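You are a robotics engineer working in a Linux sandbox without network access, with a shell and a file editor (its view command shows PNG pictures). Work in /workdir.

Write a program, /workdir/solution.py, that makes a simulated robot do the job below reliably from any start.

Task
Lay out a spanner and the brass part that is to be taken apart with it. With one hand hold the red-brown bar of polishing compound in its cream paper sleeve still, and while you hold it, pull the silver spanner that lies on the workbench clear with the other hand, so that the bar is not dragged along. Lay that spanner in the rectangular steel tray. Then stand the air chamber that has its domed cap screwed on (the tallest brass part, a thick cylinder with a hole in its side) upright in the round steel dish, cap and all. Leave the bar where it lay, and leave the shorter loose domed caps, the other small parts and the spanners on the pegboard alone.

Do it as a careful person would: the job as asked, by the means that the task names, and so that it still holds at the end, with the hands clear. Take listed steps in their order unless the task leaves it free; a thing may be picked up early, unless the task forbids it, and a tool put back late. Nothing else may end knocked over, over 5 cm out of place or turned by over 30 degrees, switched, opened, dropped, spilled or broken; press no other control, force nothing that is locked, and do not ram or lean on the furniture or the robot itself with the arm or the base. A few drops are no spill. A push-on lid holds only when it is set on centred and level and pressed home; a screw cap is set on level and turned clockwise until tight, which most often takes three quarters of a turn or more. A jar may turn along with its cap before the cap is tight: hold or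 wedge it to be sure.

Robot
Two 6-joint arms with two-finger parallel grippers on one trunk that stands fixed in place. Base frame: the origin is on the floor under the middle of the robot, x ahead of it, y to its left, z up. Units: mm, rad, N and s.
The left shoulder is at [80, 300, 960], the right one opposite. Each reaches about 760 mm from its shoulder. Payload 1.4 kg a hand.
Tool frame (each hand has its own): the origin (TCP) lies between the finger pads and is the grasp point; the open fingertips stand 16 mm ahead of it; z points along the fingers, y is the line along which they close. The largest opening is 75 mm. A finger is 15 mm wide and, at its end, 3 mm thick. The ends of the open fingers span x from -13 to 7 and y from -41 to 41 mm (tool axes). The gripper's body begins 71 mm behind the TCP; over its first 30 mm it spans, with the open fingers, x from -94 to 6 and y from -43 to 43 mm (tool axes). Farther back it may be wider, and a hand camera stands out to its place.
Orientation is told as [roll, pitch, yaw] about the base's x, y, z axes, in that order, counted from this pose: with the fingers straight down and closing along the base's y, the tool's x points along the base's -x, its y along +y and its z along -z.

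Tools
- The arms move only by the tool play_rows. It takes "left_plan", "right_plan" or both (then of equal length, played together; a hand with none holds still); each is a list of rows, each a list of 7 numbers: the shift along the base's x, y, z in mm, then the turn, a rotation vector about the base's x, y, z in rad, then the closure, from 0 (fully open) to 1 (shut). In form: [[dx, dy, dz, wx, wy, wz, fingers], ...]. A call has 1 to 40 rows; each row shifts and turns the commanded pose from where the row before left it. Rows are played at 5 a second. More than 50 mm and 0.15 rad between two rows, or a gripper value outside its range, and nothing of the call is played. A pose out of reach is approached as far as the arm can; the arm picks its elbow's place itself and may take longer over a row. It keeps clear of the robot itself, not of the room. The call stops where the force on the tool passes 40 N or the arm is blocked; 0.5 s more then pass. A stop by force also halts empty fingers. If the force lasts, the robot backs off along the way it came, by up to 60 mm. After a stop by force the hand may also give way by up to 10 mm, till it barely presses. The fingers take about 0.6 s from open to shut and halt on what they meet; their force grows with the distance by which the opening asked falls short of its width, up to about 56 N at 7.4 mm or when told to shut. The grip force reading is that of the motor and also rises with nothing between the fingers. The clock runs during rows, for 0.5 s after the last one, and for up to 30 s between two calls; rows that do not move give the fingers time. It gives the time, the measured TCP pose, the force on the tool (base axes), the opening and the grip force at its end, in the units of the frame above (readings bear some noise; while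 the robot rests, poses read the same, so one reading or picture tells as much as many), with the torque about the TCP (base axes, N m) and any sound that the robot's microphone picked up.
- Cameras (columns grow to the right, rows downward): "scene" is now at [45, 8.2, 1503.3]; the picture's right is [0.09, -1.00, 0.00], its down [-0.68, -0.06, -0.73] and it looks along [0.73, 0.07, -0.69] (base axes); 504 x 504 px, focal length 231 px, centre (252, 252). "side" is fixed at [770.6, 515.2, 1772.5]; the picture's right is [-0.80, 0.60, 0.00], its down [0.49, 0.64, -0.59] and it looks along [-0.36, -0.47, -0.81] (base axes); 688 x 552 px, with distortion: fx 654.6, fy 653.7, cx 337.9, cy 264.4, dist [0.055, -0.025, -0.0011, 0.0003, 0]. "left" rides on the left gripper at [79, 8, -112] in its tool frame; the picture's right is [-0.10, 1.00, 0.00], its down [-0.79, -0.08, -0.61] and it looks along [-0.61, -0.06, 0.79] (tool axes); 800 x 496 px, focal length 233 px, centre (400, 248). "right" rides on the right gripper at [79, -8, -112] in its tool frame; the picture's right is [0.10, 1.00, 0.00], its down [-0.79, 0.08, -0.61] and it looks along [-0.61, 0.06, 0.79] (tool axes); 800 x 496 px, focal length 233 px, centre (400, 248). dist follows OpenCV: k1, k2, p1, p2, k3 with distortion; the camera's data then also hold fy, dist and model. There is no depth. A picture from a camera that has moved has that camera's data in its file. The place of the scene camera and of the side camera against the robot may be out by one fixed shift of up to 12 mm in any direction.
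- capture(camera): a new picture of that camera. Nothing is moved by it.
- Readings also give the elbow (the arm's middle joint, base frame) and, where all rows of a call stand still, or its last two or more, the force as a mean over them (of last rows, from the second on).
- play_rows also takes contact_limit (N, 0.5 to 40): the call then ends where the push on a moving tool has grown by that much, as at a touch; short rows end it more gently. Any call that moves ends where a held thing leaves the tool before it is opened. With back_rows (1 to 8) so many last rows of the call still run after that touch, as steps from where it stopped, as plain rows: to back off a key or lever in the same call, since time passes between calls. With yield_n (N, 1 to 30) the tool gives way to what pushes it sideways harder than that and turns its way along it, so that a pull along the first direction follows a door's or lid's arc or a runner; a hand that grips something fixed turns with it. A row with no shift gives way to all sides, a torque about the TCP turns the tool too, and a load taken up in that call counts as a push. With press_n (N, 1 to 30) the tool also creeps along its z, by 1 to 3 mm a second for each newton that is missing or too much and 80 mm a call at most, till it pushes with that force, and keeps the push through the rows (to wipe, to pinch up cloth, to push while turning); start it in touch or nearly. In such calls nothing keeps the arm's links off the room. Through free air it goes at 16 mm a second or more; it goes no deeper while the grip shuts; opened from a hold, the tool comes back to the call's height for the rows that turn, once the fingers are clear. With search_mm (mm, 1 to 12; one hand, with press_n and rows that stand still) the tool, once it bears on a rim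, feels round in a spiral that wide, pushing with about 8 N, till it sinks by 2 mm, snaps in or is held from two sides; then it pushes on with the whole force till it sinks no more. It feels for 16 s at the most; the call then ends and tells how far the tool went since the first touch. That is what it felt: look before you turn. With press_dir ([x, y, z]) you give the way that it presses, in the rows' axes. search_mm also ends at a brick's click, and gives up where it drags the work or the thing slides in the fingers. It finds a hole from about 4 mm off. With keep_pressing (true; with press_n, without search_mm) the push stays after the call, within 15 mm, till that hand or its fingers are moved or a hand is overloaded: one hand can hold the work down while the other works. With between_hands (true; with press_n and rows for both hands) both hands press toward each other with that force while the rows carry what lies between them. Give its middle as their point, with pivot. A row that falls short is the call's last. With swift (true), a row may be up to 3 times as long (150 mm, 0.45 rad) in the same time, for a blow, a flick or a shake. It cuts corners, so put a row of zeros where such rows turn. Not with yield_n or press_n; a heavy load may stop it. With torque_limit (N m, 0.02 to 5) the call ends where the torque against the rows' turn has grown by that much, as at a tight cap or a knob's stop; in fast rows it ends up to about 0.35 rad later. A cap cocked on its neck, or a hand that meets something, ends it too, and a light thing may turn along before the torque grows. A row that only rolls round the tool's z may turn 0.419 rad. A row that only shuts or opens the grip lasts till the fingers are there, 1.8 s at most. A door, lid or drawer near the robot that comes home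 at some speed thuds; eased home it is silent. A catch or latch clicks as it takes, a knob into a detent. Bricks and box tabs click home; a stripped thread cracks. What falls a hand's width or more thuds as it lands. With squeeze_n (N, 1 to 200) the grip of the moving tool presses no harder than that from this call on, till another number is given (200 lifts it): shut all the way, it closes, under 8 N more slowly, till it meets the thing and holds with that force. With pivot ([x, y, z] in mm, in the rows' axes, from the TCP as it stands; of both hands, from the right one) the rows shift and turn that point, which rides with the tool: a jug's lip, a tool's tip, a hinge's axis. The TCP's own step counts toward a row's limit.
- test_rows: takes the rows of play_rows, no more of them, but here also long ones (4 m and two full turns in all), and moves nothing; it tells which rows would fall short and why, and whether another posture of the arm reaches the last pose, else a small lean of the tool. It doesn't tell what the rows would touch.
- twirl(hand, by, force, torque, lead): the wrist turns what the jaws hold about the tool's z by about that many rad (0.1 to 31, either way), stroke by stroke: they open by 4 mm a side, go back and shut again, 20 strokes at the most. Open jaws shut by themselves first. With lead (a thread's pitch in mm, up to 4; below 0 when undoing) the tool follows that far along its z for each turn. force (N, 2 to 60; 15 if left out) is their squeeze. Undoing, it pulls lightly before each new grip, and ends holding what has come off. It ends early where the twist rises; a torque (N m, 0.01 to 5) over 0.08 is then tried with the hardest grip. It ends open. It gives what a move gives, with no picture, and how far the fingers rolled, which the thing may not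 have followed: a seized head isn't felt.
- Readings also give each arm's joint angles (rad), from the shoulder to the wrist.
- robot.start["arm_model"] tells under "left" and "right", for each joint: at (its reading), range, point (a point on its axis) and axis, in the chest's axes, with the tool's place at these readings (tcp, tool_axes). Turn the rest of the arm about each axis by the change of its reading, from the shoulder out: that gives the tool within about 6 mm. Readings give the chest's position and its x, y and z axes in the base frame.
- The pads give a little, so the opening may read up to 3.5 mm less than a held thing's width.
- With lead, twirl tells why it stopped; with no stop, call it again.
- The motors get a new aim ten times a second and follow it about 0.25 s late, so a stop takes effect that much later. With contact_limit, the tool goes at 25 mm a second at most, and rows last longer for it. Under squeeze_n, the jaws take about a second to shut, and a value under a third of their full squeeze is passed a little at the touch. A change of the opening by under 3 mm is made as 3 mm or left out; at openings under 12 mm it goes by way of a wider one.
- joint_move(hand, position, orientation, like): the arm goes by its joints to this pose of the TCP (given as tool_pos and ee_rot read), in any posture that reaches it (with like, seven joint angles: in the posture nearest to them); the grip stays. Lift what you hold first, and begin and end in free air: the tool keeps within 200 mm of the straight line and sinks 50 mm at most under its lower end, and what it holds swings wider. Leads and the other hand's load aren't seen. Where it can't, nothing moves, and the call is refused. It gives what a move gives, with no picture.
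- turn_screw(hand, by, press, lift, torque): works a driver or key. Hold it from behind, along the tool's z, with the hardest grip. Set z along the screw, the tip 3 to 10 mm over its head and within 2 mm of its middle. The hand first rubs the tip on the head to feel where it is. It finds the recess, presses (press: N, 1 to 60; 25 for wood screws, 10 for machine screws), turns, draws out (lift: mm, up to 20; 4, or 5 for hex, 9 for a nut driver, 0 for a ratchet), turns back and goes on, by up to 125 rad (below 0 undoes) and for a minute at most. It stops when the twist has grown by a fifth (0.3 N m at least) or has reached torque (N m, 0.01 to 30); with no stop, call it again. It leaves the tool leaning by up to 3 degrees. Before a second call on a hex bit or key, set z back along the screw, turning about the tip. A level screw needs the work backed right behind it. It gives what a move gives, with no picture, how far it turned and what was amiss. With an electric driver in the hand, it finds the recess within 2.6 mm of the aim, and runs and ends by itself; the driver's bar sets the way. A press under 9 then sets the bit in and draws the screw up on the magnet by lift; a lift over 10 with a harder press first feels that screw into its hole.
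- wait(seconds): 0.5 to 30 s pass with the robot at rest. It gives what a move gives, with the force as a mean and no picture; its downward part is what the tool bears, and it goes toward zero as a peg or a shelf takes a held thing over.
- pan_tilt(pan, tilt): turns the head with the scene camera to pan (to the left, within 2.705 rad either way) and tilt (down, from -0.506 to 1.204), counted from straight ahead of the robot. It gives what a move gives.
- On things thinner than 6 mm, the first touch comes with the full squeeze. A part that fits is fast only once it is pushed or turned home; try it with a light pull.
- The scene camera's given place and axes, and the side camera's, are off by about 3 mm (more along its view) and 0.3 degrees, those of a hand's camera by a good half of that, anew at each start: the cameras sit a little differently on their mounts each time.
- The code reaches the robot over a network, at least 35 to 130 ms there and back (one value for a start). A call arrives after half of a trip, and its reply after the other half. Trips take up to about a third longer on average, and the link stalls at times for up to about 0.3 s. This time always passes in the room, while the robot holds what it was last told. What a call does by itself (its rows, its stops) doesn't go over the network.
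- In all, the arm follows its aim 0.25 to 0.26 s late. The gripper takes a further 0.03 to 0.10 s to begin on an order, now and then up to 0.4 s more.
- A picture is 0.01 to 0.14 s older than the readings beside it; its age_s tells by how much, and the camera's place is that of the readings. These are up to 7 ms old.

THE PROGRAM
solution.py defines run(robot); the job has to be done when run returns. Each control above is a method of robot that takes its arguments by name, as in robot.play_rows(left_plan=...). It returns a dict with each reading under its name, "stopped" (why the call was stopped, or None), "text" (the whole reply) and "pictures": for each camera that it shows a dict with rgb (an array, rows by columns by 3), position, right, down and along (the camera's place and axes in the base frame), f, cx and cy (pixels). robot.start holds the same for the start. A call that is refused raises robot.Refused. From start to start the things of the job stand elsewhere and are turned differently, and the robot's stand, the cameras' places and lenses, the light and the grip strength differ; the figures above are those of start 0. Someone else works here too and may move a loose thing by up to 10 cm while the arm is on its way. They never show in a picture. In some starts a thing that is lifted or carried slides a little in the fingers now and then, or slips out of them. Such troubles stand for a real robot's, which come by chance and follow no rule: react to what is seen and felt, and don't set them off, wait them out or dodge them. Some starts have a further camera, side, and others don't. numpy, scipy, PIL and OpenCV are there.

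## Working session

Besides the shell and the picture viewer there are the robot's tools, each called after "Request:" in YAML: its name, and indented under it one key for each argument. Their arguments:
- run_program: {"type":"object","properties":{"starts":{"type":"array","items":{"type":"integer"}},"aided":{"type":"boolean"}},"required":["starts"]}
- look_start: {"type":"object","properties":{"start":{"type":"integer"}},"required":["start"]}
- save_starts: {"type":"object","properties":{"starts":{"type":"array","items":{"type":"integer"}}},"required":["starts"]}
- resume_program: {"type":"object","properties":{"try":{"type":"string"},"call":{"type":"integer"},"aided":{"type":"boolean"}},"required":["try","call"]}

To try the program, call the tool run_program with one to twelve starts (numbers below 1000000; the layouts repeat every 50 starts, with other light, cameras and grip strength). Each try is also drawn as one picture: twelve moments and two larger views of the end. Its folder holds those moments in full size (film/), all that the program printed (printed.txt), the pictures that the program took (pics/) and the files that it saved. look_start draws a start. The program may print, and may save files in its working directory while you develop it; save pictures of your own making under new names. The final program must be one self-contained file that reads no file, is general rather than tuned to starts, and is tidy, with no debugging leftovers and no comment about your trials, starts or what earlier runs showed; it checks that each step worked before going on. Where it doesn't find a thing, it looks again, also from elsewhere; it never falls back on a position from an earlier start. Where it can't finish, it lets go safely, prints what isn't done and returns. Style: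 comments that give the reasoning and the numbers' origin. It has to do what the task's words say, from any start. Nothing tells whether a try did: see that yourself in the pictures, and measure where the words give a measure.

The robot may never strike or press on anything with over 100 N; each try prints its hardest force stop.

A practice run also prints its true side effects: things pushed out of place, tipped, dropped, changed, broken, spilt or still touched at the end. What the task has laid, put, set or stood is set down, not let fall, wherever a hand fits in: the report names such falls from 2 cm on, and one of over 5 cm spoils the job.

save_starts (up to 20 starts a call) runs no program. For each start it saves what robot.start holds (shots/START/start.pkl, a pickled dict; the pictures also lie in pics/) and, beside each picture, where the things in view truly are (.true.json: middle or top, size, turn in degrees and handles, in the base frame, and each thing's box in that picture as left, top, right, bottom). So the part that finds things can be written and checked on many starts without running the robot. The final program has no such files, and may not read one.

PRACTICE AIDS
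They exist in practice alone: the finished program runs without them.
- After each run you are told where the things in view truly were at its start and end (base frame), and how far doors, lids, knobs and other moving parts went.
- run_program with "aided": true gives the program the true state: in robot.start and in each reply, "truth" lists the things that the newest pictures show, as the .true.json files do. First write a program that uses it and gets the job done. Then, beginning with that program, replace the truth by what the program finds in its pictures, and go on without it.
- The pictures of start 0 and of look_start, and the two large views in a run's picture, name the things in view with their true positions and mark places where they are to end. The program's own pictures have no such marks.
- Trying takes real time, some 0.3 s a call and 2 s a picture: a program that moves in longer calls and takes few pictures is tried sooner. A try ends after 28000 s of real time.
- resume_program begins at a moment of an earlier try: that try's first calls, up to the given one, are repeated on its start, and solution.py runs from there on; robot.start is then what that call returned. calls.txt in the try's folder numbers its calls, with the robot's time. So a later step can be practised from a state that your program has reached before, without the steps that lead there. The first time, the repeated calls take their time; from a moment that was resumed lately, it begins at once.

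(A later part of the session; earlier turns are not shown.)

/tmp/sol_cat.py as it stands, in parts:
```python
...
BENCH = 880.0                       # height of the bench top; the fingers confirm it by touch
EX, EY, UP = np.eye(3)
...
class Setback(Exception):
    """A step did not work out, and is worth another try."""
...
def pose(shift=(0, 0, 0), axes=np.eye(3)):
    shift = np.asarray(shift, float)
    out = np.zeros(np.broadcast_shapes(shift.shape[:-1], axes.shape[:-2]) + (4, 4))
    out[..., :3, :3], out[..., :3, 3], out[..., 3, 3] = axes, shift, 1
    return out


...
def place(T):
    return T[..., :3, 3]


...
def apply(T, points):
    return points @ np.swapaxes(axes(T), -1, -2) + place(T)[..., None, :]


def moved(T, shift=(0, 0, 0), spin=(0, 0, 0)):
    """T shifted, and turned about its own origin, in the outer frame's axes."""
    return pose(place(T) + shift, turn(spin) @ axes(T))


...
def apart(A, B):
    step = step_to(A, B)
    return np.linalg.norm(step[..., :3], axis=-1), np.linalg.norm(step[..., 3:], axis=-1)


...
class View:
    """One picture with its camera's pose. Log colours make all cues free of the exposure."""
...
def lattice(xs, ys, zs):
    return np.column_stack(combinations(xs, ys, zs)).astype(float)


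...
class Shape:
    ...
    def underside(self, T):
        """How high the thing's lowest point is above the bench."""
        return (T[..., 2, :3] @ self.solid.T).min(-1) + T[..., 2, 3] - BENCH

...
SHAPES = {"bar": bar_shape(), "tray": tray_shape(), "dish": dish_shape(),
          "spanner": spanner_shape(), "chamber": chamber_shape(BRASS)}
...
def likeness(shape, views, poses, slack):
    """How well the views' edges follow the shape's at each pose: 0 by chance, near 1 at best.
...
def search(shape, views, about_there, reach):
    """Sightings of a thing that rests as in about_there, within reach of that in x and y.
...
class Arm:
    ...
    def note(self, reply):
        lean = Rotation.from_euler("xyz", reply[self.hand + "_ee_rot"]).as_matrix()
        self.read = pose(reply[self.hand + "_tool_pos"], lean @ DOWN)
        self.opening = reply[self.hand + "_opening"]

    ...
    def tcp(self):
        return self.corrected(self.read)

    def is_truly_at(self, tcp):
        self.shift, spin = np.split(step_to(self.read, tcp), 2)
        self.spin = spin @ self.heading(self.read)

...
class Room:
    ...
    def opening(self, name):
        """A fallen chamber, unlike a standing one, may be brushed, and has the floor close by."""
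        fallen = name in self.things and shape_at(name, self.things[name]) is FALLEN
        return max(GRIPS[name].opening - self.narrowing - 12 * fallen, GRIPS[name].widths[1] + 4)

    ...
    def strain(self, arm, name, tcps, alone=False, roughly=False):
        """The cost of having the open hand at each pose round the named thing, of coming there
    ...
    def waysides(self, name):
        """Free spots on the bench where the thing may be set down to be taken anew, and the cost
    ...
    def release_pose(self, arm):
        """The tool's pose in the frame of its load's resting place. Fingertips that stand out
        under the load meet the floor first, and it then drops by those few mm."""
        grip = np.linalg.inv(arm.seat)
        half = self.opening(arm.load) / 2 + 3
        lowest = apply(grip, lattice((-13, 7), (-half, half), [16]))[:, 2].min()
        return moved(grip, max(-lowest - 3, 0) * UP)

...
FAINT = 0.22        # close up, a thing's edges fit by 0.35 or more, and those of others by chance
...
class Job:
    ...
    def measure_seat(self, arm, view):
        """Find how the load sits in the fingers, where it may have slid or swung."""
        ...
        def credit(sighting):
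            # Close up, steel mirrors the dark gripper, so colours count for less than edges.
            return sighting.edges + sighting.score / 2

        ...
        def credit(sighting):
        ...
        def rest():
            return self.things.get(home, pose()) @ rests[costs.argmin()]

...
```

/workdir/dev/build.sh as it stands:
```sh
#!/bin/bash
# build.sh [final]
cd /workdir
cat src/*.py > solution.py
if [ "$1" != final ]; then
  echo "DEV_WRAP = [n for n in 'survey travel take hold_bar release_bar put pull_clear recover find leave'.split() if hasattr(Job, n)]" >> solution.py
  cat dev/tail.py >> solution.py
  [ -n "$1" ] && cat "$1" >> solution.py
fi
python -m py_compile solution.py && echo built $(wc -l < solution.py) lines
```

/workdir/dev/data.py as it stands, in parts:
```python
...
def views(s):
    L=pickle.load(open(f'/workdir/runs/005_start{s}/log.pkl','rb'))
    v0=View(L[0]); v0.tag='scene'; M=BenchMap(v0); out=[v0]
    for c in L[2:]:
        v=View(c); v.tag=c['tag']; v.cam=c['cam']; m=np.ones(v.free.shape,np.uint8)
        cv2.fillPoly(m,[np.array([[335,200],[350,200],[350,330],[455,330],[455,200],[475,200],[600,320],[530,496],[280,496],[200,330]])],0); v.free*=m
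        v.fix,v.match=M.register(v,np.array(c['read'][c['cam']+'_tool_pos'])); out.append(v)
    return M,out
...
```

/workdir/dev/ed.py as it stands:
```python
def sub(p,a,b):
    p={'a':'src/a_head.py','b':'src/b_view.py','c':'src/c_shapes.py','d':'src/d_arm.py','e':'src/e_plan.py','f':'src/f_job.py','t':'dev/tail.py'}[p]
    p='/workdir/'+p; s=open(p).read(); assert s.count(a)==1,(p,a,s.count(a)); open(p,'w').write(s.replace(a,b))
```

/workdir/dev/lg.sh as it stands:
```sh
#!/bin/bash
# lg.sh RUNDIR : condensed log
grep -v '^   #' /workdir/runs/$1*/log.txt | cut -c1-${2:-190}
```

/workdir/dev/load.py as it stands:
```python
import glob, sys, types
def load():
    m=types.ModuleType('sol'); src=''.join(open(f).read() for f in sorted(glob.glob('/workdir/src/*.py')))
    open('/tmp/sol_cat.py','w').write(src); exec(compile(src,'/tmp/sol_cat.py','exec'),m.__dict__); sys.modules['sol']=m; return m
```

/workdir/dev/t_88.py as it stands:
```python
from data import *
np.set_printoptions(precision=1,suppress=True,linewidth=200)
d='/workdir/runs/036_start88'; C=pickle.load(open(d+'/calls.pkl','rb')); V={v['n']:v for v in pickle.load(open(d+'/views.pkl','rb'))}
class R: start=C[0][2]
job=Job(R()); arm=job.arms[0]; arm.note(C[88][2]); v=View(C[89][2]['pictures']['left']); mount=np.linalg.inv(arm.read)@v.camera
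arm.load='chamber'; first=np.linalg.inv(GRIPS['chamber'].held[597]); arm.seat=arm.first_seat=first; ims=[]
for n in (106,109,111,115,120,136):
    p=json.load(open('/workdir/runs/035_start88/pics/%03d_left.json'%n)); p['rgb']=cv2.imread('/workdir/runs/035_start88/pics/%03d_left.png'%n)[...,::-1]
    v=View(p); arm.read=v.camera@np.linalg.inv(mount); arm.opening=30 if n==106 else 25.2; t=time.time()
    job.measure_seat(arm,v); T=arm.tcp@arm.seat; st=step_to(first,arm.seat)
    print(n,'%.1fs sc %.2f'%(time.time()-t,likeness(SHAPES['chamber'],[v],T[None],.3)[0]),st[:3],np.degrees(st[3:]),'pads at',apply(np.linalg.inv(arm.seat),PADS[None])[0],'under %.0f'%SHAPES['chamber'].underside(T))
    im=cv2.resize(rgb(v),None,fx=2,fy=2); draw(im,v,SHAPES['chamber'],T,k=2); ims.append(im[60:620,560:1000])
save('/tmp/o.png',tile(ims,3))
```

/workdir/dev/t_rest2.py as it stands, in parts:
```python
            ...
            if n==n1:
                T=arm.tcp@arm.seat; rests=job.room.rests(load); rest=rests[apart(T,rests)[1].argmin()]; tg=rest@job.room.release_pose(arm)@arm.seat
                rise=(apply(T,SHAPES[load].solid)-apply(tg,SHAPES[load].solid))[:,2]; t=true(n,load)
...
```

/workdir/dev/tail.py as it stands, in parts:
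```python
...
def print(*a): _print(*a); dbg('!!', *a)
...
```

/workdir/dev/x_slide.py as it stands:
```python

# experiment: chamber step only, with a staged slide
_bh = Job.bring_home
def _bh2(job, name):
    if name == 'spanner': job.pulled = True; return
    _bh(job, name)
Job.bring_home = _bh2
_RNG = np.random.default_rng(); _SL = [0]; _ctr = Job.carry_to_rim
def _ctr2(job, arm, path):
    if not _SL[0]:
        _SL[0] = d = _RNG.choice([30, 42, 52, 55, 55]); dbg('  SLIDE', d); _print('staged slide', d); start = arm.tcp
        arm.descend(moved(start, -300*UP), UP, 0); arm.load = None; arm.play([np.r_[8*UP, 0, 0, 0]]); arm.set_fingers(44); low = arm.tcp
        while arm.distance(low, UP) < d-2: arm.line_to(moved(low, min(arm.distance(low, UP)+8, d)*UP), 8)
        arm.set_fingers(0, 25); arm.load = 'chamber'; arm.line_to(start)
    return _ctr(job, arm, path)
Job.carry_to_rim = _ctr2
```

Request:
run_program:
  starts: [88,303,312,321,334]
  aided: true

```text
start 88: the program ran to its end; ended at 114 s after 69 calls; force stops 0; side effects: none; picture: runs/038_start88/film.png
truly, at the start (base frame, mm): bar of polishing compound middle [596.0, 63.0, 893.0], turned 25.0 degrees; 13 mm spanner middle [414.0, -35.0, 884.0], turned 41.0 degrees; parts tray top [488.0, -340.0, 884.0], turned 110.0 degrees; air chamber middle [550.0, 190.0, 901.0], turned -90.0 degrees; dish top [541.0, 381.0, 894.0], turned 18.0 degrees; steel parts tray middle [488.0, -340.0, 891.0], turned 110.0 degrees; steel parts dish middle [541.0, 381.0, 901.0], turned 18.0 degrees; domed cap middle [550.0, 190.0, 942.0], turned -90.0 degrees; threaded pipe nipple middle [638.0, 248.0, 886.0], turned -77.0 degrees; threaded pipe nipple middle [643.0, 236.0, 886.0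], turned -77.0 degrees; threaded pipe nipple middle [649.0, 224.0, 886.0], turned -77.0 degrees; threaded pipe nipple middle [652.0, 210.0, 886.0], turned -81.0 degrees; threaded pipe nipple middle [653.0, 197.0, 886.0], turned -81.0 degrees; tin of wax middle [630.0, -470.0, 891.0], turned -90.0 degrees; lid of the wax tin middle [630.0, -470.0, 900.0], turned -90.0 degrees; vent button middle [670.0, -335.0, 912.0], slid to -0.0 (shut 0.0, open 4.0)
truly, at the end (base frame, mm): bar of polishing compound middle [596.0, 63.0, 893.0], turned 25.0 degrees; 13 mm spanner middle [414.0, -35.0, 884.0], turned 41.0 degrees; parts tray top [488.0, -340.0, 884.0], turned 110.0 degrees; air chamber middle [543.0, 381.0, 915.0], turned -106.0 degrees; dish top [541.0, 381.0, 894.0], turned 19.0 degrees; domed cap middle [543.0, 381.0, 956.0], turned -106.0 degrees; steel parts tray middle [488.0, -340.0, 891.0], turned 110.0 degrees; steel parts dish middle [541.0, 381.0, 901.0], turned 19.0 degrees; clamp ram middle [690.0, -280.0, 1050.0], slid to 0.0 (shut 0.0, open 32.0); hand pump middle [680.0, -380.0, 1003.0], slid to -0.0 (shut 0.0, open 40.0); clamp lever middle [710.0, -258.0, 1090.0], turned to 0.0 degrees (shut 0.0, open 90.0); sealing pad middle [690.0, -280.0, 983.0], slid to -0.0 (shut 0.0, open 13.0); threaded pipe nipple middle [638.0, 248.0, 886.0], turned -77.0 degrees; threaded pipe nipple middle [643.0, 236.0, 886.0], turned -77.0 degrees; vent button middle [670.0, -335.0, 912.0], slid to -0.0 (shut 0.0, open 4.0); threaded pipe nipple middle [649.0, 224.0, 886.0], turned -77.0 degrees
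truly, parts that move: vent button slides from 0 (shut) to 4 (open) mm: -0 at the start, -0 to -0 on the way, -0 at the end; sealing pad slides from 0 (shut) to 13 (open) mm: -0 at the start, -0 to -0 on the way, -0 at the end; hand pump slides from 0 (shut) to 40 (open) mm: -0 at the start, -0 to -0 on the way, -0 at the end; clamp ram slides from 0 (shut) to 32 (open) mm: 0 at the start, 0 to 0 on the way, 0 at the end; clamp lever turns from 0 (shut) to 90 (open) degrees: 0 at the start, 0 to 0 on the way, 0 at the end
staged slide 30
Trying again: the chamber has slid in the fingers.
Done: the spanner lies in the tray and the chamber stands in the dish.

start 303: the program ran to its end; ended at 549 s after 269 calls; force stops 0; side effects: chamber tipped; dish was pushed out of place; picture: runs/038_start303/film.png
truly, at the start (base frame, mm): bar of polishing compound middle [497.0, 98.0, 893.0], turned -137.0 degrees; 13 mm spanner middle [465.0, -43.0, 884.0], turned -163.0 degrees; parts tray top [425.0, -311.0, 884.0], turned -105.0 degrees; air chamber middle [550.0, 190.0, 901.0], turned -90.0 degrees; dish top [549.0, 389.0, 894.0], turned -72.0 degrees; steel parts tray middle [425.0, -311.0, 891.0], turned -105.0 degrees; steel parts dish middle [549.0, 389.0, 901.0], turned -72.0 degrees; domed cap middle [550.0, 190.0, 942.0], turned -90.0 degrees; threaded pipe nipple middle [638.0, 248.0, 886.0], turned -77.0 degrees; threaded pipe nipple middle [643.0, 236.0, 886.0], turned -77.0 degrees; threaded pipe nipple middle [649.0, 224.0, 886.0], turned -77.0 degrees; threaded pipe nipple middle [652.0, 210.0, 886.0], turned -81.0 degrees; threaded pipe nipple middle [653.0, 197.0, 886.0], turned -81.0 degrees; tin of wax middle [630.0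, -470.0, 891.0], turned -90.0 degrees; lid of the wax tin middle [630.0, -470.0, 900.0], turned -90.0 degrees; vent button middle [670.0, -335.0, 912.0], slid to -0.0 (shut 0.0, open 4.0)
truly, at the end (base frame, mm): bar of polishing compound middle [497.0, 98.0, 893.0], turned -137.0 degrees; 13 mm spanner middle [465.0, -43.0, 884.0], turned -163.0 degrees; parts tray top [425.0, -311.0, 884.0], turned -105.0 degrees; air chamber middle [403.0, 340.0, 895.0], turned -81.0 degrees; dish top [550.0, 454.0, 894.0], turned -75.0 degrees; domed cap middle [444.0, 347.0, 895.0], turned -81.0 degrees; steel parts tray middle [425.0, -311.0, 891.0], turned -105.0 degrees; clamp ram middle [690.0, -280.0, 1050.0], slid to 0.0 (shut 0.0, open 32.0); hand pump middle [680.0, -380.0, 1003.0], slid to -0.0 (shut 0.0, open 40.0); clamp lever middle [710.0, -258.0, 1090.0], turned to 0.0 degrees (shut 0.0, open 90.0); steel parts dish middle [550.0, 454.0, 901.0], turned -75.0 degrees; sealing pad middle [690.0, -280.0, 983.0], slid to -0.0 (shut 0.0, open 13.0); threaded pipe nipple middle [638.0, 248.0, 886.0], turned -77.0 degrees; vent button middle [670.0, -335.0, 912.0], slid to -0.0 (shut 0.0, open 4.0); threaded pipe nipple middle [643.0, 236.0, 886.0], turned -77.0 degrees; threaded pipe nipple middle [649.0, 224.0, 886.0], turned -77.0 degrees
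truly, parts that move: vent button slides from 0 (shut) to 4 (open) mm: -0 at the start, -0 to -0 on the way, -0 at the end; sealing pad slides from 0 (shut) to 13 (open) mm: -0 at the start, -0 to -0 on the way, -0 at the end; hand pump slides from 0 (shut) to 40 (open) mm: -0 at the start, -0 to -0 on the way, -0 at the end; clamp ram slides from 0 (shut) to 32 (open) mm: 0 at the start, 0 to 0 on the way, 0 at the end; clamp lever turns from 0 (shut) to 90 (open) degrees: 0 at the start, 0 to 0 on the way, 0 at the end
staged slide 52
Trying again: the dish has moved.
Trying again: the chamber isn't where it was.
Trying again: the chamber has moved.
Trying again: the chamber has moved.
Trying again: the chamber has moved.
Trying again: the chamber has moved.
Trying again: the chamber has moved.
Trying again: there is no room to set the chamber down.
Trying again: there is no room to set the chamber down.
Trying again: there is no room to set the chamber down.
Trying again: there is no room to set the chamber down.
Trying again: the chamber has moved.
Trying again: the chamber has moved.
Trying again: the chamber has moved.
Trying again: the chamber has moved.
Trying again: the chamber isn't where it was.
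Trying again: the chamber has moved.
Trying again: there is no room to set the chamber down.
Trying again: there is no room to set the chamber down.
Trying again: the chamber has moved.
Not done, as the chamber has moved: the spanner is not in the tray and the chamber is not in the dish.

start 312: the program ran to its end; ended at 128 s after 75 calls; force stops 0; side effects: none; picture: runs/038_start312/film.png
truly, at the start (base frame, mm): bar of polishing compound middle [598.0, -90.0, 893.0], turned 72.0 degrees; 13 mm spanner middle [467.0, -22.0, 884.0], turned -96.0 degrees; parts tray top [611.0, -304.0, 884.0], turned 180.0 degrees; air chamber middle [600.0, 140.0, 901.0], turned -90.0 degrees; dish top [522.0, 295.0, 894.0], turned 31.0 degrees; steel parts dish middle [522.0, 295.0, 901.0], turned 31.0 degrees; steel parts tray middle [611.0, -304.0, 891.0], turned 180.0 degrees; domed cap middle [600.0, 140.0, 942.0], turned -90.0 degrees; threaded pipe nipple middle [688.0, 198.0, 886.0], turned -77.0 degrees; threaded pipe nipple middle [693.0, 186.0, 886.0], turned -77.0 degrees; threaded pipe nipple middle [699.0, 174.0, 886.0], turned -77.0 degrees; threaded pipe nipple middle [702.0, 160.0, 886.0], turned -81.0 degrees; vent button middle [720.0, -385.0, 912.0], slid to -0.0 (shut 0.0, open 4.0); threaded pipe nipple middle [703.0, 147.0, 886.0], turned -81.0 degrees; threaded pipe nipple middle [729.0, 214.0, 886.0], turned -73.0 degrees; tin of wax middle [680.0, -520.0, 891.0], turned -90.0 degrees
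truly, at the end (base frame, mm): bar of polishing compound middle [598.0, -90.0, 893.0], turned 72.0 degrees; 13 mm spanner middle [467.0, -22.0, 884.0], turned -96.0 degrees; parts tray top [611.0, -304.0, 884.0], turned 180.0 degrees; air chamber middle [531.0, 298.0, 915.0], turned -60.0 degrees; dish top [522.0, 295.0, 894.0], turned 31.0 degrees; domed cap middle [531.0, 298.0, 956.0], turned -60.0 degrees; steel parts dish middle [522.0, 295.0, 901.0], turned 31.0 degrees; steel parts tray middle [611.0, -304.0, 891.0], turned 180.0 degrees; clamp ram middle [740.0, -330.0, 1050.0], slid to 0.0 (shut 0.0, open 32.0); clamp lever middle [760.0, -308.0, 1090.0], turned to 0.0 degrees (shut 0.0, open 90.0); sealing pad middle [740.0, -330.0, 983.0], slid to -0.0 (shut 0.0, open 13.0); hand pump middle [730.0, -430.0, 1003.0], slid to -0.0 (shut 0.0, open 40.0); threaded pipe nipple middle [688.0, 198.0, 886.0], turned -77.0 degrees; threaded pipe nipple middle [693.0, 186.0, 886.0], turned -77.0 degrees; vent button middle [720.0, -385.0, 912.0], slid to -0.0 (shut 0.0, open 4.0); threaded pipe nipple middle [699.0, 174.0, 886.0], turned -77.0 degrees
truly, parts that move: vent button slides from 0 (shut) to 4 (open) mm: -0 at the start, -0 to -0 on the way, -0 at the end; parts scale tare button slides from 0 (shut) to 2 (open) mm: -0 at the start, -0 to -0 on the way, -0 at the end; sealing pad slides from 0 (shut) to 13 (open) mm: -0 at the start, -0 to -0 on the way, -0 at the end; clamp ram slides from 0 (shut) to 32 (open) mm: 0 at the start, 0 to 0 on the way, 0 at the end; hand pump slides from 0 (shut) to 40 (open) mm: -0 at the start, -0 to -0 on the way, -0 at the end; clamp lever turns from 0 (shut) to 90 (open) degrees: 0 at the start, 0 to 0 on the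 way, 0 at the end
staged slide 55
Trying again: the chamber has slid in the fingers.
Done: the spanner lies in the tray and the chamber stands in the dish.

start 321: the program ran to its end; ended at 121 s after 75 calls; force stops 0; side effects: none; picture: runs/038_start321/film.png
truly, at the start (base frame, mm): bar of polishing compound middle [351.0, 96.0, 893.0], turned 127.0 degrees; 13 mm spanner middle [527.0, -115.0, 884.0], turned -171.0 degrees; parts tray top [470.0, -317.0, 884.0], turned -41.0 degrees; air chamber middle [500.0, 190.0, 901.0], turned -90.0 degrees; dish top [389.0, 314.0, 894.0], turned -165.0 degrees; steel parts dish middle [389.0, 314.0, 901.0], turned -165.0 degrees; domed cap middle [500.0, 190.0, 942.0], turned -90.0 degrees; steel parts tray middle [470.0, -317.0, 891.0], turned -41.0 degrees; threaded pipe nipple middle [588.0, 248.0, 886.0], turned -77.0 degrees; threaded pipe nipple middle [593.0, 236.0, 886.0], turned -77.0 degrees; threaded pipe nipple middle [599.0, 224.0, 886.0], turned -77.0 degrees; threaded pipe nipple middle [602.0, 210.0, 886.0], turned -81.0 degrees; threaded pipe nipple middle [603.0, 197.0, 886.0], turned -81.0 degrees; threaded pipe nipple middle [609.0, 185.0, 886.0], turned -79.0 degrees; threaded pipe nipple middle [629.0, 264.0, 886.0], turned -73.0 degrees; threaded pipe nipple middle [610.0, 172.0, 886.0], turned -80.0 degrees
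truly, at the end (base frame, mm): bar of polishing compound middle [351.0, 96.0, 893.0], turned 127.0 degrees; 13 mm spanner middle [527.0, -115.0, 884.0], turned -171.0 degrees; parts tray top [470.0, -317.0, 884.0], turned -41.0 degrees; air chamber middle [385.0, 319.0, 915.0], turned -135.0 degrees; dish top [389.0, 314.0, 894.0], turned -165.0 degrees; domed cap middle [385.0, 319.0, 956.0], turned -135.0 degrees; steel parts dish middle [389.0, 314.0, 901.0], turned -165.0 degrees; steel parts tray middle [470.0, -317.0, 891.0], turned -41.0 degrees; clamp ram middle [640.0, -280.0, 1050.0], slid to 0.0 (shut 0.0, open 32.0); hand pump middle [630.0, -380.0, 1003.0], slid to -0.0 (shut 0.0, open 40.0); clamp lever middle [660.0, -258.0, 1090.0], turned to 0.0 degrees (shut 0.0, open 90.0); sealing pad middle [640.0, -280.0, 983.0], slid to -0.0 (shut 0.0, open 13.0); vent button middle [620.0, -335.0, 912.0], slid to -0.0 (shut 0.0, open 4.0); threaded pipe nipple middle [588.0, 248.0, 886.0], turned -77.0 degrees; threaded pipe nipple middle [593.0, 236.0, 886.0], turned -77.0 degrees; threaded pipe nipple middle [599.0, 224.0, 886.0], turned -77.0 degrees
truly, parts that move: hand pump slides from 0 (shut) to 40 (open) mm: -0 at the start, -0 to -0 on the way, -0 at the end; vent button slides from 0 (shut) to 4 (open) mm: -0 at the start, -0 to -0 on the way, -0 at the end; bristles of the tube brush slides from 0 (shut) to 3 (open) mm: -0 at the start, -0 to -0 on the way, -0 at the end; clamp ram slides from 0 (shut) to 32 (open) mm: 0 at the start, 0 to 0 on the way, 0 at the end; clamp lever turns from 0 (shut) to 90 (open) degrees: 0 at the start, 0 to 0 on the way, 0 at the end; sealing pad slides from 0 (shut) to 13 (open) mm: -0 at the start, -0 to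 -0 on the way, -0 at the end
staged slide 52
Trying again: the chamber has slid in the fingers.
Done: the spanner lies in the tray and the chamber stands in the dish.

start 334: the program ran to its end; ended at 127 s after 75 calls; force stops 0; side effects: none; picture: runs/038_start334/film.png
truly, at the start (base frame, mm): bar of polishing compound middle [608.0, 66.0, 893.0], turned -103.0 degrees; 13 mm spanner middle [476.0, 114.0, 884.0], turned -121.0 degrees; parts tray top [546.0, -253.0, 884.0], turned -150.0 degrees; air chamber middle [600.0, 240.0, 901.0], turned -90.0 degrees; dish top [527.0, 443.0, 894.0], turned 113.0 degrees; steel parts tray middle [546.0, -253.0, 891.0], turned -150.0 degrees; steel parts dish middle [527.0, 443.0, 901.0], turned 113.0 degrees; domed cap middle [600.0, 240.0, 942.0], turned -90.0 degrees; threaded pipe nipple middle [688.0, 298.0, 886.0], turned -77.0 degrees; threaded pipe nipple middle [693.0, 286.0, 886.0], turned -77.0 degrees; threaded pipe nipple middle [699.0, 274.0, 886.0], turned -77.0 degrees; tin of wax middle [680.0, -420.0, 891.0], turned -90.0 degrees; lid of the wax tin middle [680.0, -420.0, 900.0], turned -90.0 degrees; threaded pipe nipple middle [702.0, 260.0, 886.0], turned -81.0 degrees; threaded pipe nipple middle [703.0, 247.0, 886.0], turned -81.0 degrees; threaded pipe nipple middle [709.0, 235.0, 886.0], turned -79.0 degrees
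truly, at the end (base frame, mm): bar of polishing compound middle [608.0, 66.0, 893.0], turned -103.0 degrees; 13 mm spanner middle [476.0, 114.0, 884.0], turned -121.0 degrees; parts tray top [546.0, -253.0, 884.0], turned -150.0 degrees; air chamber middle [526.0, 439.0, 915.0], turned -120.0 degrees; dish top [527.0, 443.0, 894.0], turned 113.0 degrees; domed cap middle [526.0, 439.0, 956.0], turned -120.0 degrees; steel parts tray middle [546.0, -253.0, 891.0], turned -150.0 degrees; steel parts dish middle [527.0, 443.0, 901.0], turned 113.0 degrees; hand pump middle [730.0, -330.0, 1003.0], slid to -0.0 (shut 0.0, open 40.0); clamp ram middle [740.0, -230.0, 1050.0], slid to 0.0 (shut 0.0, open 32.0); threaded pipe nipple middle [688.0, 298.0, 886.0], turned -77.0 degrees; threaded pipe nipple middle [693.0, 286.0, 886.0], turned -77.0 degrees; threaded pipe nipple middle [699.0, 274.0, 886.0], turned -77.0 degrees; sealing pad middle [740.0, -230.0, 983.0], slid to -0.0 (shut 0.0, open 13.0); threaded pipe nipple middle [702.0, 260.0, 886.0], turned -81.0 degrees; lid of the wax tin middle [680.0, -420.0, 900.0], turned -90.0 degrees
truly, parts that move: vent button slides from 0 (shut) to 4 (open) mm: -0 at the start, -0 to -0 on the way, -0 at the end; hand pump slides from 0 (shut) to 40 (open) mm: -0 at the start, -0 to -0 on the way, -0 at the end; sealing pad slides from 0 (shut) to 13 (open) mm: -0 at the start, -0 to -0 on the way, -0 at the end; clamp ram slides from 0 (shut) to 32 (open) mm: 0 at the start, 0 to 0 on the way, 0 at the end; clamp lever turns from 0 (shut) to 90 (open) degrees: 0 at the start, 0 to 0 on the way, 0 at the end
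staged slide 55
Trying again: the chamber has slid in the fingers.
Done: the spanner lies in the tray and the chamber stands in the dish.
```

```bash
cd /workdir; sed -n '/SLIDE/,$p' runs/038_start303/log.txt | head -42 | cut -c1-200; echo ....; dev/lg.sh 038_start303 400 | sed -n '/dish has moved/,$p' | grep -E 'chamber|!!|grip|load' | sed -E 's/ m[0-9.]+ \[[^]]*\] \[[^]]*\]//; s/ +/ /g' | cut -c1-150 | head -70
```

```text
  SLIDE 52
   #29 l n4 d[  0.   0. -20.] -> [549.9 192.  935.9] F[ 4.3 -1.5 -0.6] op30.2 g22  
   #30 l n4 d[ -0.7   0.8 -20. ] -> [549.9 192.3 919.2] F[ 2.8 -0.8  0.2] op30.2 g22  
   #31 l n4 d[ -0.7   0.5 -20. ] -> [550.2 192.8 907.6] F[-0.7  0.1  1.3] op30.2 g22  
   #32 l n4 d[ -1.   0. -20.] -> [552.7 192.5 896.1] F[-6.3  2.   2.2] op30.2 g22  
   #33 l n4 d[ -3.5   0.3 -20. ] -> [558.3 192.7 894.9] F[-0.9 -1.4  7.5] op30.2 g22  
  descended to +245.8 (until 0), off line 9.1
   #34 l n1 d[0. 0. 8.] -> [558.3 192.8 895.1] F[-4.3  0.   4.8] op30.2 g22  
   #35 l n6 d[0. 0. 0.] {'squeeze_n': 200}-> [554.9 194.9 888.9] F[ 1.  -0.3  5.1] op43.7 g0  
   #36 l n3 d[0. 0. 8.] -> [554.8 195.  889.2] F[-3.3  2.1  1.2] op43.9 g0  
   #37 l n3 d[ 0.1 -0.1  8. ] -> [549.5 194.6 890.2] F[-4.5  1.4 -0.5] op43.9 g0  
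   #38 l n3 d[5.4 0.3 8. ] -> [551.2 194.3 893.4] F[ 0.7  0.2 -1.5] op43.9 g0  
   #39 l n3 d[3.7 0.6 8. ] -> [553.7 194.6 897.7] F[-1.3  0.3 -1.8] op43.9 g0  
   #40 l n3 d[1.2 0.3 8. ] -> [555.7 194.9 903.3] F[ 2.1 -0.3 -1.3] op43.9 g0  
   #41 l n3 d[-0.8  0.   8. ] -> [555.5 194.2 911.2] F[ 0.4  0.2 -2.9] op43.9 g0  
   #42 l n3 d[-0.6  0.7  8. ] -> [554.9 194.2 919. ] F[-5.8  3.5 -2.6] op43.9 g0  
   #43 l n3 d[0.  0.7 8. ] -> [555.8 195.3 926.6] F[-0.4  0.4 -2.5] op43.9 g0  
   #44 l n3 d[-0.9 -0.4  8. ] -> [555.1 194.9 936.1] F[ 1.3 -0.4 -1. ] op43.9 g0  
   #45 l n2 d[-0.2  0.   4.8] -> [555.2 194.9 944.7] F[-0.4  0.5 -2.5] op43.9 g0  
   #46 l n11 d[0. 0. 0.] {'squeeze_n': 25}-> [555.4 195.2 944.8] F[-0.5  0.3  0.1] op26.5 g22  
   #47 l n2 d[-6.2 -2.4  4.3] -> [547.9 193.9 946. ] F[-1.5  1.2 -2.1] op26.5 g22  
   #48 l n5 d[ 0.6 84.9 16. ] -> [544.6 278.4 956.3] F[ 6.  -0.4 -1.1] op26.5 g21  
  view #49 l m0.73 [4.7 1.6 4.7] [ 0.1 -3.5  0.5] load chamber [552.  281.1 944.3] y-1 t11 sc 0.29 slip [-5.4  0.7 -5.1] 0 true [540. 278. 912.] y-116 t11
   #50 l n7 d[  1.4 112.6  15.4] -> [546.6 373.7 984.6] F[-11.7  -6.8  -5.1] op26.5 g27  
  view #51 l m0.64 [5.5 0.6 4.4] [-0.  -3.4  0.1] load chamber [567.  361.7 970.4] y138 t34 sc 0.45 slip [-12.7  -1.5   5.9] -31 true [555. 364. 941.] y-152 t11
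  look dish [557.2 447.1 880. ] y0 t0 edge 0.64 col 0.86 free 0.60 true [552. 449. 901.] y-72 t0
!! Trying again: the dish has moved.
 145s recover chamber the dish has moved
 145s release_bar 
 145s find 
 145s travel right [ 430. -300. 1100.]
  view #53 l m0.64 [5.2 1.5 4.3] [ 0.2 -3.5  0. ] load chamber [567.1 362.2 970.3] y138 t34 sc 0.44 slip [-13.1  -1.7   6.3] -31 true [555. 364. 941.] y-152 t11
  view #54 r m0.82 [ 2.8 -0.4  2. ] [-0.1 -0.8 -2.5]
  found bar [502.4  98.6 880. ] y-137 t0 edge 0.68 score 0.68 true [497.  98. 893.] y-137 t0
  found tray [ 431.9 -311.2  880. ] y75 t0 edge 0.53 score 0.49 true [ 425. -311.  891.] y-105 t0
  found dish [556.9 448.2 880. ] y0 t0 edge 0.38 score 0.33 true [552. 449. 901.] y-72 t0
  found spanner [469.9 -42.  880. ] y-163 t0 edge 0.54 score 0.50 true [465. -43. 884.] y-163 t1
 163s put left
  view #55 l m0.65 [5.2 1.5 4.3] [ 0.1 -3.5  0. ] load chamber [566.8 364.3 970.4] y141 t33 sc 0.40 slip [-12.3  -0.1   5.1] -31 true [555. 364. 941.] y-152 t11
 181s travel left [426.7 359.8 965.6]
   #56 l n8 d[-125.2  -15.4  -23.3] -> [429.3 376.4 956.6] F[9.2 1.8 1.3] op26.5 g27  
  view #57 l m0.69 [6.2 5.9 0.6] [ 0.1 -3.7  0.2] load chamber [443.8 384.2 925.9] y-87 t4 sc 0.36 slip [-14.3   0.   11.3] -31 true [414. 382. 908.] y-118 t24
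....
!! Trying again: the dish has moved.
 145s recover chamber the dish has moved
 view #53 l load chamber [567.1 362.2 970.3] y138 t34 sc 0.44 slip [-13.1 -1.7 6.3] -31 true [555. 364. 941.] y-152 t11
 view #55 l load chamber [566.8 364.3 970.4] y141 t33 sc 0.40 slip [-12.3 -0.1 5.1] -31 true [555. 364. 941.] y-152 t11
 view #57 l load chamber [443.8 384.2 925.9] y-87 t4 sc 0.36 slip [-14.3 0. 11.3] -31 true [414. 382. 908.] y-118 t24
 view #73 l load chamber [432.9 360. 926. ] y-136 t1 sc 0.40 slip [-16.3 0. 9.1] -31 true [404. 357. 905.] y-117 t23
 view #77 l load chamber [441.3 353. 877.8] y97 t3 sc 0.40 slip [-23.5 -2.8 12.3] -31 true [381. 354. 896.] y-89 t93
 look chamber [440.9 353.2 880. ] y0 t0 edge 0.03 col 0.03 free 1.00 true [380. 353. 895.] y-91 t90
!! Trying again: the chamber isn't where it was.
 265s recover chamber the chamber isn't wh
 found chamber [540. 421.6 901.7] y-144 t45 edge 0.31 score 0.29 true [380. 353. 895.] y-91 t90
 279s take left chamber 2338
 grip u-3 z59 yaw120 tilt0 pitch40
 look chamber [504. 410.6 932.6] y-19 t107 edge 0.51 col 0.00 free 1.00 true [380. 353. 895.] y-91 t90
!! Trying again: the chamber has moved.
 296s recover chamber the chamber has move
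 found chamber [538.2 423.4 901.7] y-144 t45 edge 0.32 score 0.31 true [380. 353. 895.] y-91 t90
 314s take left chamber 2282
 grip u0 z59 yaw90 tilt0 pitch60
 look chamber [521.6 366.6 914.7] y124 t72 edge 0.26 col 0.21 free 1.00 true [380. 353. 895.] y-91 t90
!! Trying again: the chamber has moved.
 331s recover chamber the chamber has move
 found chamber [538.9 422.6 901.7] y-145 t45 edge 0.29 score 0.27 true [380. 353. 895.] y-91 t90
 349s take left chamber 2947
 grip u1 z64 yaw75 tilt0 pitch40
 look chamber [526.9 400.5 910.6] y120 t91 edge 0.24 col 0.29 free 0.65 true [380. 353. 895.] y-91 t90
!! Trying again: the chamber has moved.
 366s recover chamber the chamber has move
 found chamber [534.9 427.4 901.7] y-132 t45 edge 0.34 score 0.32 true [380. 353. 895.] y-91 t90
 383s take left chamber 2976
 grip u0 z64 yaw90 tilt0 pitch40
 look chamber [469.1 432.4 952.5] y-19 t124 edge 0.51 col 0.00 free 1.00 true [380. 353. 895.] y-91 t90
!! Trying again: the chamber has moved.
 399s recover chamber the chamber has move
 found chamber [538.2 423.4 901.7] y-144 t45 edge 0.32 score 0.31 true [380. 353. 895.] y-91 t90
 416s take left chamber 3062
 grip u-2 z65 yaw135 tilt0 pitch30
 look chamber [532.6 436.7 922.6] y-149 t72 edge 0.32 col 0.00 free 1.00 true [380. 353. 895.] y-91 t90
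!! Trying again: the chamber has moved.
 433s recover chamber the chamber has move
 found chamber [364.3 355. 895. ] y-2 t90 edge 0.41 score 0.26 true [380. 353. 895.] y-91 t90
 455s take left chamber 749
 grip u6 z25 yaw15 tilt0 pitch100
 look chamber [363.4 354.5 895. ] y-1 t90 edge 0.44 col 0.63 free 1.00 true [380. 353. 895.] y-91 t90
 look chamber [365.2 354.5 895. ] y-1 t90 edge 0.42 col 0.30 free 1.00 true [380. 353. 895.] y-91 t90
 gripped 30.4
 view #140 l load chamber [357.7 351.8 955.8] y-1 t91 sc 0.51 slip [ 6.3 -0.9 -6.5] 1 true [380. 351. 951.] y-91 t90
!! Trying again: there is no room to set the chamber down.
 508s recover chamber there is no room to 
 view #142 l load chamber [358.2 352. 955.3] y-1 t91 sc 0.50 slip [ 5.9 -0.8 -5.9] 1 true [380. 351. 951.] y-91 t90
 view #144 l load chamber [357.8 351.9 955.7] y-1 t91 sc 0.51 slip [ 6.3 -0.8 -6.3] 1 true [380. 351. 951.] y-91 t90
!! Trying again: there is no room to set the chamber down.
 540s recover chamber there is no room to 
 view #146 l load chamber [358.1 351.9 955.7] y-1 t91 sc 0.51 slip [ 6. -0.8 -6.2] 1 true [380. 351. 951.] y-91 t90
 view #148 l load chamber [357.5 351.7 956.1] y-1 t91 sc 0.52 slip [ 6.4 -0.8 -6.8] 1 true [380. 351. 951.] y-91 t90
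!! Trying again: there is no room to set the chamber down.
 568s recover chamber there is no room to 
 view #150 l load chamber [356.4 351.4 957. ] y-1 t91 sc 0.52 slip [ 7.4 -0.9 -7.9] 2 true [380. 351. 951.] y-91 t90
 view #152 l load chamber [356.1 351.5 957.3] y-1 t91 sc 0.51 slip [ 7.6 -0.8 -8.3] 2 true [380. 351. 951.] y-91 t90
!! Trying again: there is no room to set the chamber down.
 599s recover chamber there is no room to 
 found chamber [538.2 423.7 901.7] y-143 t45 edge 0.32 score 0.30 true [381. 344. 895.] y-91 t90
 643s take left chamber 2310
 grip u-2 z59 yaw105 tilt0 pitch50
 look chamber [479.5 428.6 942. ] y-25 t114 edge 0.33 col 0.00 free 1.00 true [381. 344. 895.] y-91 t90
!! Trying again: the chamber has moved.
 660s recover chamber the chamber has move
 found chamber [535.9 426.3 901.7] y-131 t45 edge 0.34 score 0.31 true [381. 344. 895.] y-91 t90
 678s take left chamber 2222
 grip u3 z59 yaw60 tilt-0 pitch40
```

```bash
cd /workdir/dev; export OMP_NUM_THREADS=1 OPENBLAS_NUM_THREADS=1
python replay.py 038_start303 2>&1 | tail -1
cat > t_303.py <<'E'
from data import *
d='/workdir/runs/038_start303'; C=pickle.load(open(d+'/calls.pkl','rb')); V={v['n']:v for v in pickle.load(open(d+'/views.pkl','rb'))}
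class R: start=C[0][2]
job=Job(R()); arm=job.arms[0]
for n in range(139,0,-1):
    if 'left_opening' in C[n][2]: [a.note(C[n][2]) for a in job.arms]; break
arm.is_truly_at(V[140]['tcp']); arm.load='chamber'; arm.seat=arm.first_seat=np.linalg.inv(V[140]['tcp'])@V[140]['held'][1]
for k,T in zip(('bar','tray','dish','spanner'),V[142]['found']): job.things[k]=T
job.things['chamber']=V[140]['held'][1]; job.room.front_edge=340
rests,onward=job.room.waysides('chamber')
tcps=job.room.release_poses(arm,rests) if hasattr(Room,'release_poses') else rests@job.room.release_pose(arm)
c=job.room.strain(arm,'chamber',tcps)+onward; print('waysides free',np.isfinite(c).sum(),c.min())
E
python t_303.py
cat > e_tmp.py <<'E'
from ed import sub
sub('f','''arm.opening < 26.5:
            # Only the cap is that thin. It is pinched some 70 mm up, and hangs loosely from there.
            expected = expected @ pose((apply(np.linalg.inv(expected), pinch)[0, 2] - 70) * UP)
''','''arm.opening < 28:
            # Only the cap is that thin. It is pinched some 68 mm up, and hangs loosely from there.
            expected = expected @ pose((apply(np.linalg.inv(expected), pinch)[0, 2] - 68) * UP)
''')
sub('e','''    def release_pose(self, arm):
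        """The tool's pose in the frame of its load's resting place. Fingertips that stand out
        under the load meet the floor first, and it then drops by those few mm."""
        grip = np.linalg.inv(arm.seat)
        half = self.opening(arm.load) / 2 + 3
        lowest = apply(grip, lattice((-13, 7), (-half, half), [16]))[:, 2].min()
        return moved(grip, max(-lowest - 3, 0) * UP)
''','''    def release_poses(self, arm, rests):
        """The tool's poses for these resting places of its load. Fingertips that stand out under
        the load meet the floor first, and it then drops by those few mm."""
        tcps = rests @ np.linalg.inv(arm.seat)
        half = self.opening(arm.load) / 2 + 3
        lowest = apply(tcps, lattice((-13, 7), (-half, half), [16]))[..., 2].min(-1)
        floor = BENCH + SHAPES[arm.load].underside(rests)
        return moved(tcps, np.multiply.outer(np.maximum(floor - lowest - 3, 0), UP))
''')
sub('f','''        grip = self.room.release_pose(arm)
        costs = self.room.strain(arm, name, self.things[home] @ rests @ grip)
''','''        costs = self.room.strain(arm, name, self.room.release_poses(arm, self.room.rests(name)))
''')
sub('f','''self.room.strain(arm, name, rests @ grip) + onward''','''self.room.strain(arm, name, self.room.release_poses(arm, rests)) + onward''')
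sub('f','''            return rest() @ self.room.release_pose(arm)''','''            return self.room.release_poses(arm, rest())''')
sub('f','''        self.touched = set()  ''','''        self.mirages = []           # places where a closer look didn't find the thing
        self.touched = set()  ''')
sub('f','''        if found.edges < FAINT:
            self.lost.add(name)
            raise Setback(f"the {name} isn't where it was")
        self.things[name] = found.pose
        shift, spin = apart(before, found.pose)
''','''        shift, spin = apart(before, found.pose)
        if found.edges < FAINT or shift > 20:
            self.mirages.append(before)
        if found.edges < FAINT:
            self.lost.add(name)
            raise Setback(f"the {name} isn't where it was")
        self.things[name] = found.pose
''')
sub('f','''        middle, before = pose((530, 0, BENCH)), self.things.get(name)
''','''        def rank(sighting):
            disproofs = sum(apart(T, sighting.pose)[0] < 15 for T in self.mirages)
            return credit(sighting) * 0.8 ** disproofs

        middle, before = pose((530, 0, BENCH)), self.things.get(name)
''')
sub('f','''            best = max(found, key=credit)
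''','''            best = max(found, key=rank)
''')
E
python e_tmp.py; python t_303.py; python t_88.py | head -3; cat ../src/*.py | awk 'length>100'
sed -i 's/rest@job.room.release_pose(arm)/job.room.release_poses(arm,rest)/' t_rest2.py
cat > t_cap.py <<'E'
# all recorded views with the chamber held by its cap: seat measured anew from the first seat
from data import *
import re
np.set_printoptions(precision=1,suppress=True,linewidth=200)
for d in sorted(glob.glob('/workdir/runs/0[1-9]*')):
    if not glob.glob(d+'/views.pkl') or not glob.glob(d+'/calls.pkl'): continue
    want=[]; op={}; first=None
    for l in open(d+'/log.txt'):
        m=re.match(r'   #\d+ (\w) .* op([\d.]+)',l)
        if m: op[m[1]]=float(m[2])
        if l.startswith('  gripped'): first=None
        m=re.search(r'view #(\d+) (\w).* load chamber .* true \[(.*?)\] y\S+ t(\d+)',l)
        if m:
            first=first or int(m[1])
            if 21<op[m[2]]<28: want.append((first,int(m[1]),m[2],op[m[2]],np.array(m[3].split(),float),int(m[4])))
    if not want: continue
    C=pickle.load(open(d+'/calls.pkl','rb')); V={v['n']:v for v in pickle.load(open(d+'/views.pkl','rb'))}
    class R: start=C[0][2]
    job=Job(R()); last=None; s=d[-12:]
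    for f,n,h,o,c,t in want:
        arm=job.arms[h=='r']; arm.load='chamber'; arm.opening=o; arm.read=V[n]['tcp']
        if f!=last: arm.seat=arm.first_seat=np.linalg.inv(V[f]['tcp'])@V[f]['held'][1]; last=f
        v=View(next(iter(C[n][2]['pictures'].values()))); v.camera=V[n]['camera']; job.measure_seat(arm,v); T=arm.tcp@arm.seat
        s+=' | %d %.2f dz%.0f t%.0f/%d'%(n,likeness(SHAPES['chamber'],[v],T[None],.3)[0],(T@[0,0,21,1])[2]-c[2],np.degrees(np.arccos(T[2,2])),t)
    print(s,flush=True)
E
python t_cap.py
```

```text
NameError: name '_print' is not defined. Did you mean: 'print'?
waysides free 0 inf
waysides free 98 12.094269725386095
106 0.7s sc 0.50 [-0.2 -2.7 -4. ] [ 0.2 -3.2 -0.1] pads at [ 3.9 -1.5 26.3] under 57
109 0.8s sc 0.55 [42.8 -5.5 38.1] [ 1.5 11.  -1.1] pads at [ 3.2  0.  86.4] under 11
111 0.8s sc 0.55 [42.8 -5.4 38.1] [ 1.5 11.  -1.1] pads at [ 3.1 -0.  86.4] under 11
/017_start56 | 112 0.50 dz1 t1/2 | 114 0.54 dz1 t4/3 | 118 0.55 dz1 t2/2 | 127 0.53 dz1 t4/0
/018_start13 | 45 0.44 dz8 t13/2
021_start169 | 53 0.47 dz2 t89/89 | 55 0.42 dz2 t2/2 | 60 0.43 dz1 t1/1 | 67 0.34 dz1 t1/1
021_start170 | 53 0.55 dz4 t89/89 | 55 0.69 dz14 t3/5 | 62 0.63 dz-3 t4/2 | 71 0.63 dz3 t5/2
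021_start171 | 53 0.40 dz8 t48/69 | 55 0.39 dz12 t2/22 | 59 0.40 dz3 t19/1 | 68 0.41 dz3 t19/1
021_start172 | 75 0.59 dz2 t89/90 | 77 0.64 dz-2 t4/5 | 80 0.63 dz-3 t3/3 | 91 0.60 dz0 t2/3
021_start175 | 60 0.54 dz3 t89/90 | 62 0.48 dz-2 t2/4 | 63 0.48 dz-2 t3/4 | 72 0.47 dz8 t2/2
/022_start25 | 115 0.46 dz1 t1/1 | 117 0.43 dz0 t4/4 | 120 0.43 dz1 t1/0 | 129 0.42 dz1 t2/0
038_start303 | 49 0.43 dz-2 t11/11 | 51 0.41 dz-0 t10/11 | 53 0.40 dz-0 t10/11 | 55 0.40 dz0 t10/11 | 57 0.48 dz1 t24/24 | 73 0.50 dz2 t23/23 | 77 0.28 dz-17 t23/93
038_start312 | 50 0.54 dz1 t7/9 | 53 0.51 dz1 t7/9 | 55 0.50 dz1 t7/9 | 57 0.45 dz2 t3/4 | 60 0.44 dz2 t0/2 | 69 0.50 dz1 t2/0
038_start321 | 49 0.54 dz4 t1/3 | 52 0.51 dz3 t1/3 | 54 0.52 dz3 t1/3 | 56 0.51 dz3 t2/3 | 58 0.47 dz4 t2/1 | 64 0.46 dz2 t1/2 | 70 0.47 dz-0 t2/12
038_start334 | 50 0.49 dz4 t2/4 | 53 0.49 dz3 t2/4 | 55 0.50 dz2 t2/4 | 57 0.50 dz2 t2/4 | 59 0.49 dz3 t1/2 | 62 0.51 dz0 t2/3 | 70 0.54 dz2 t2/1
```

```bash
cd /workdir; sed -i 's/\[30, 42, 52, 55, 55\]/[45, 52, 52, 55]/' dev/x_slide.py; dev/build.sh dev/x_slide.py
```

```text
built 1963 lines
```

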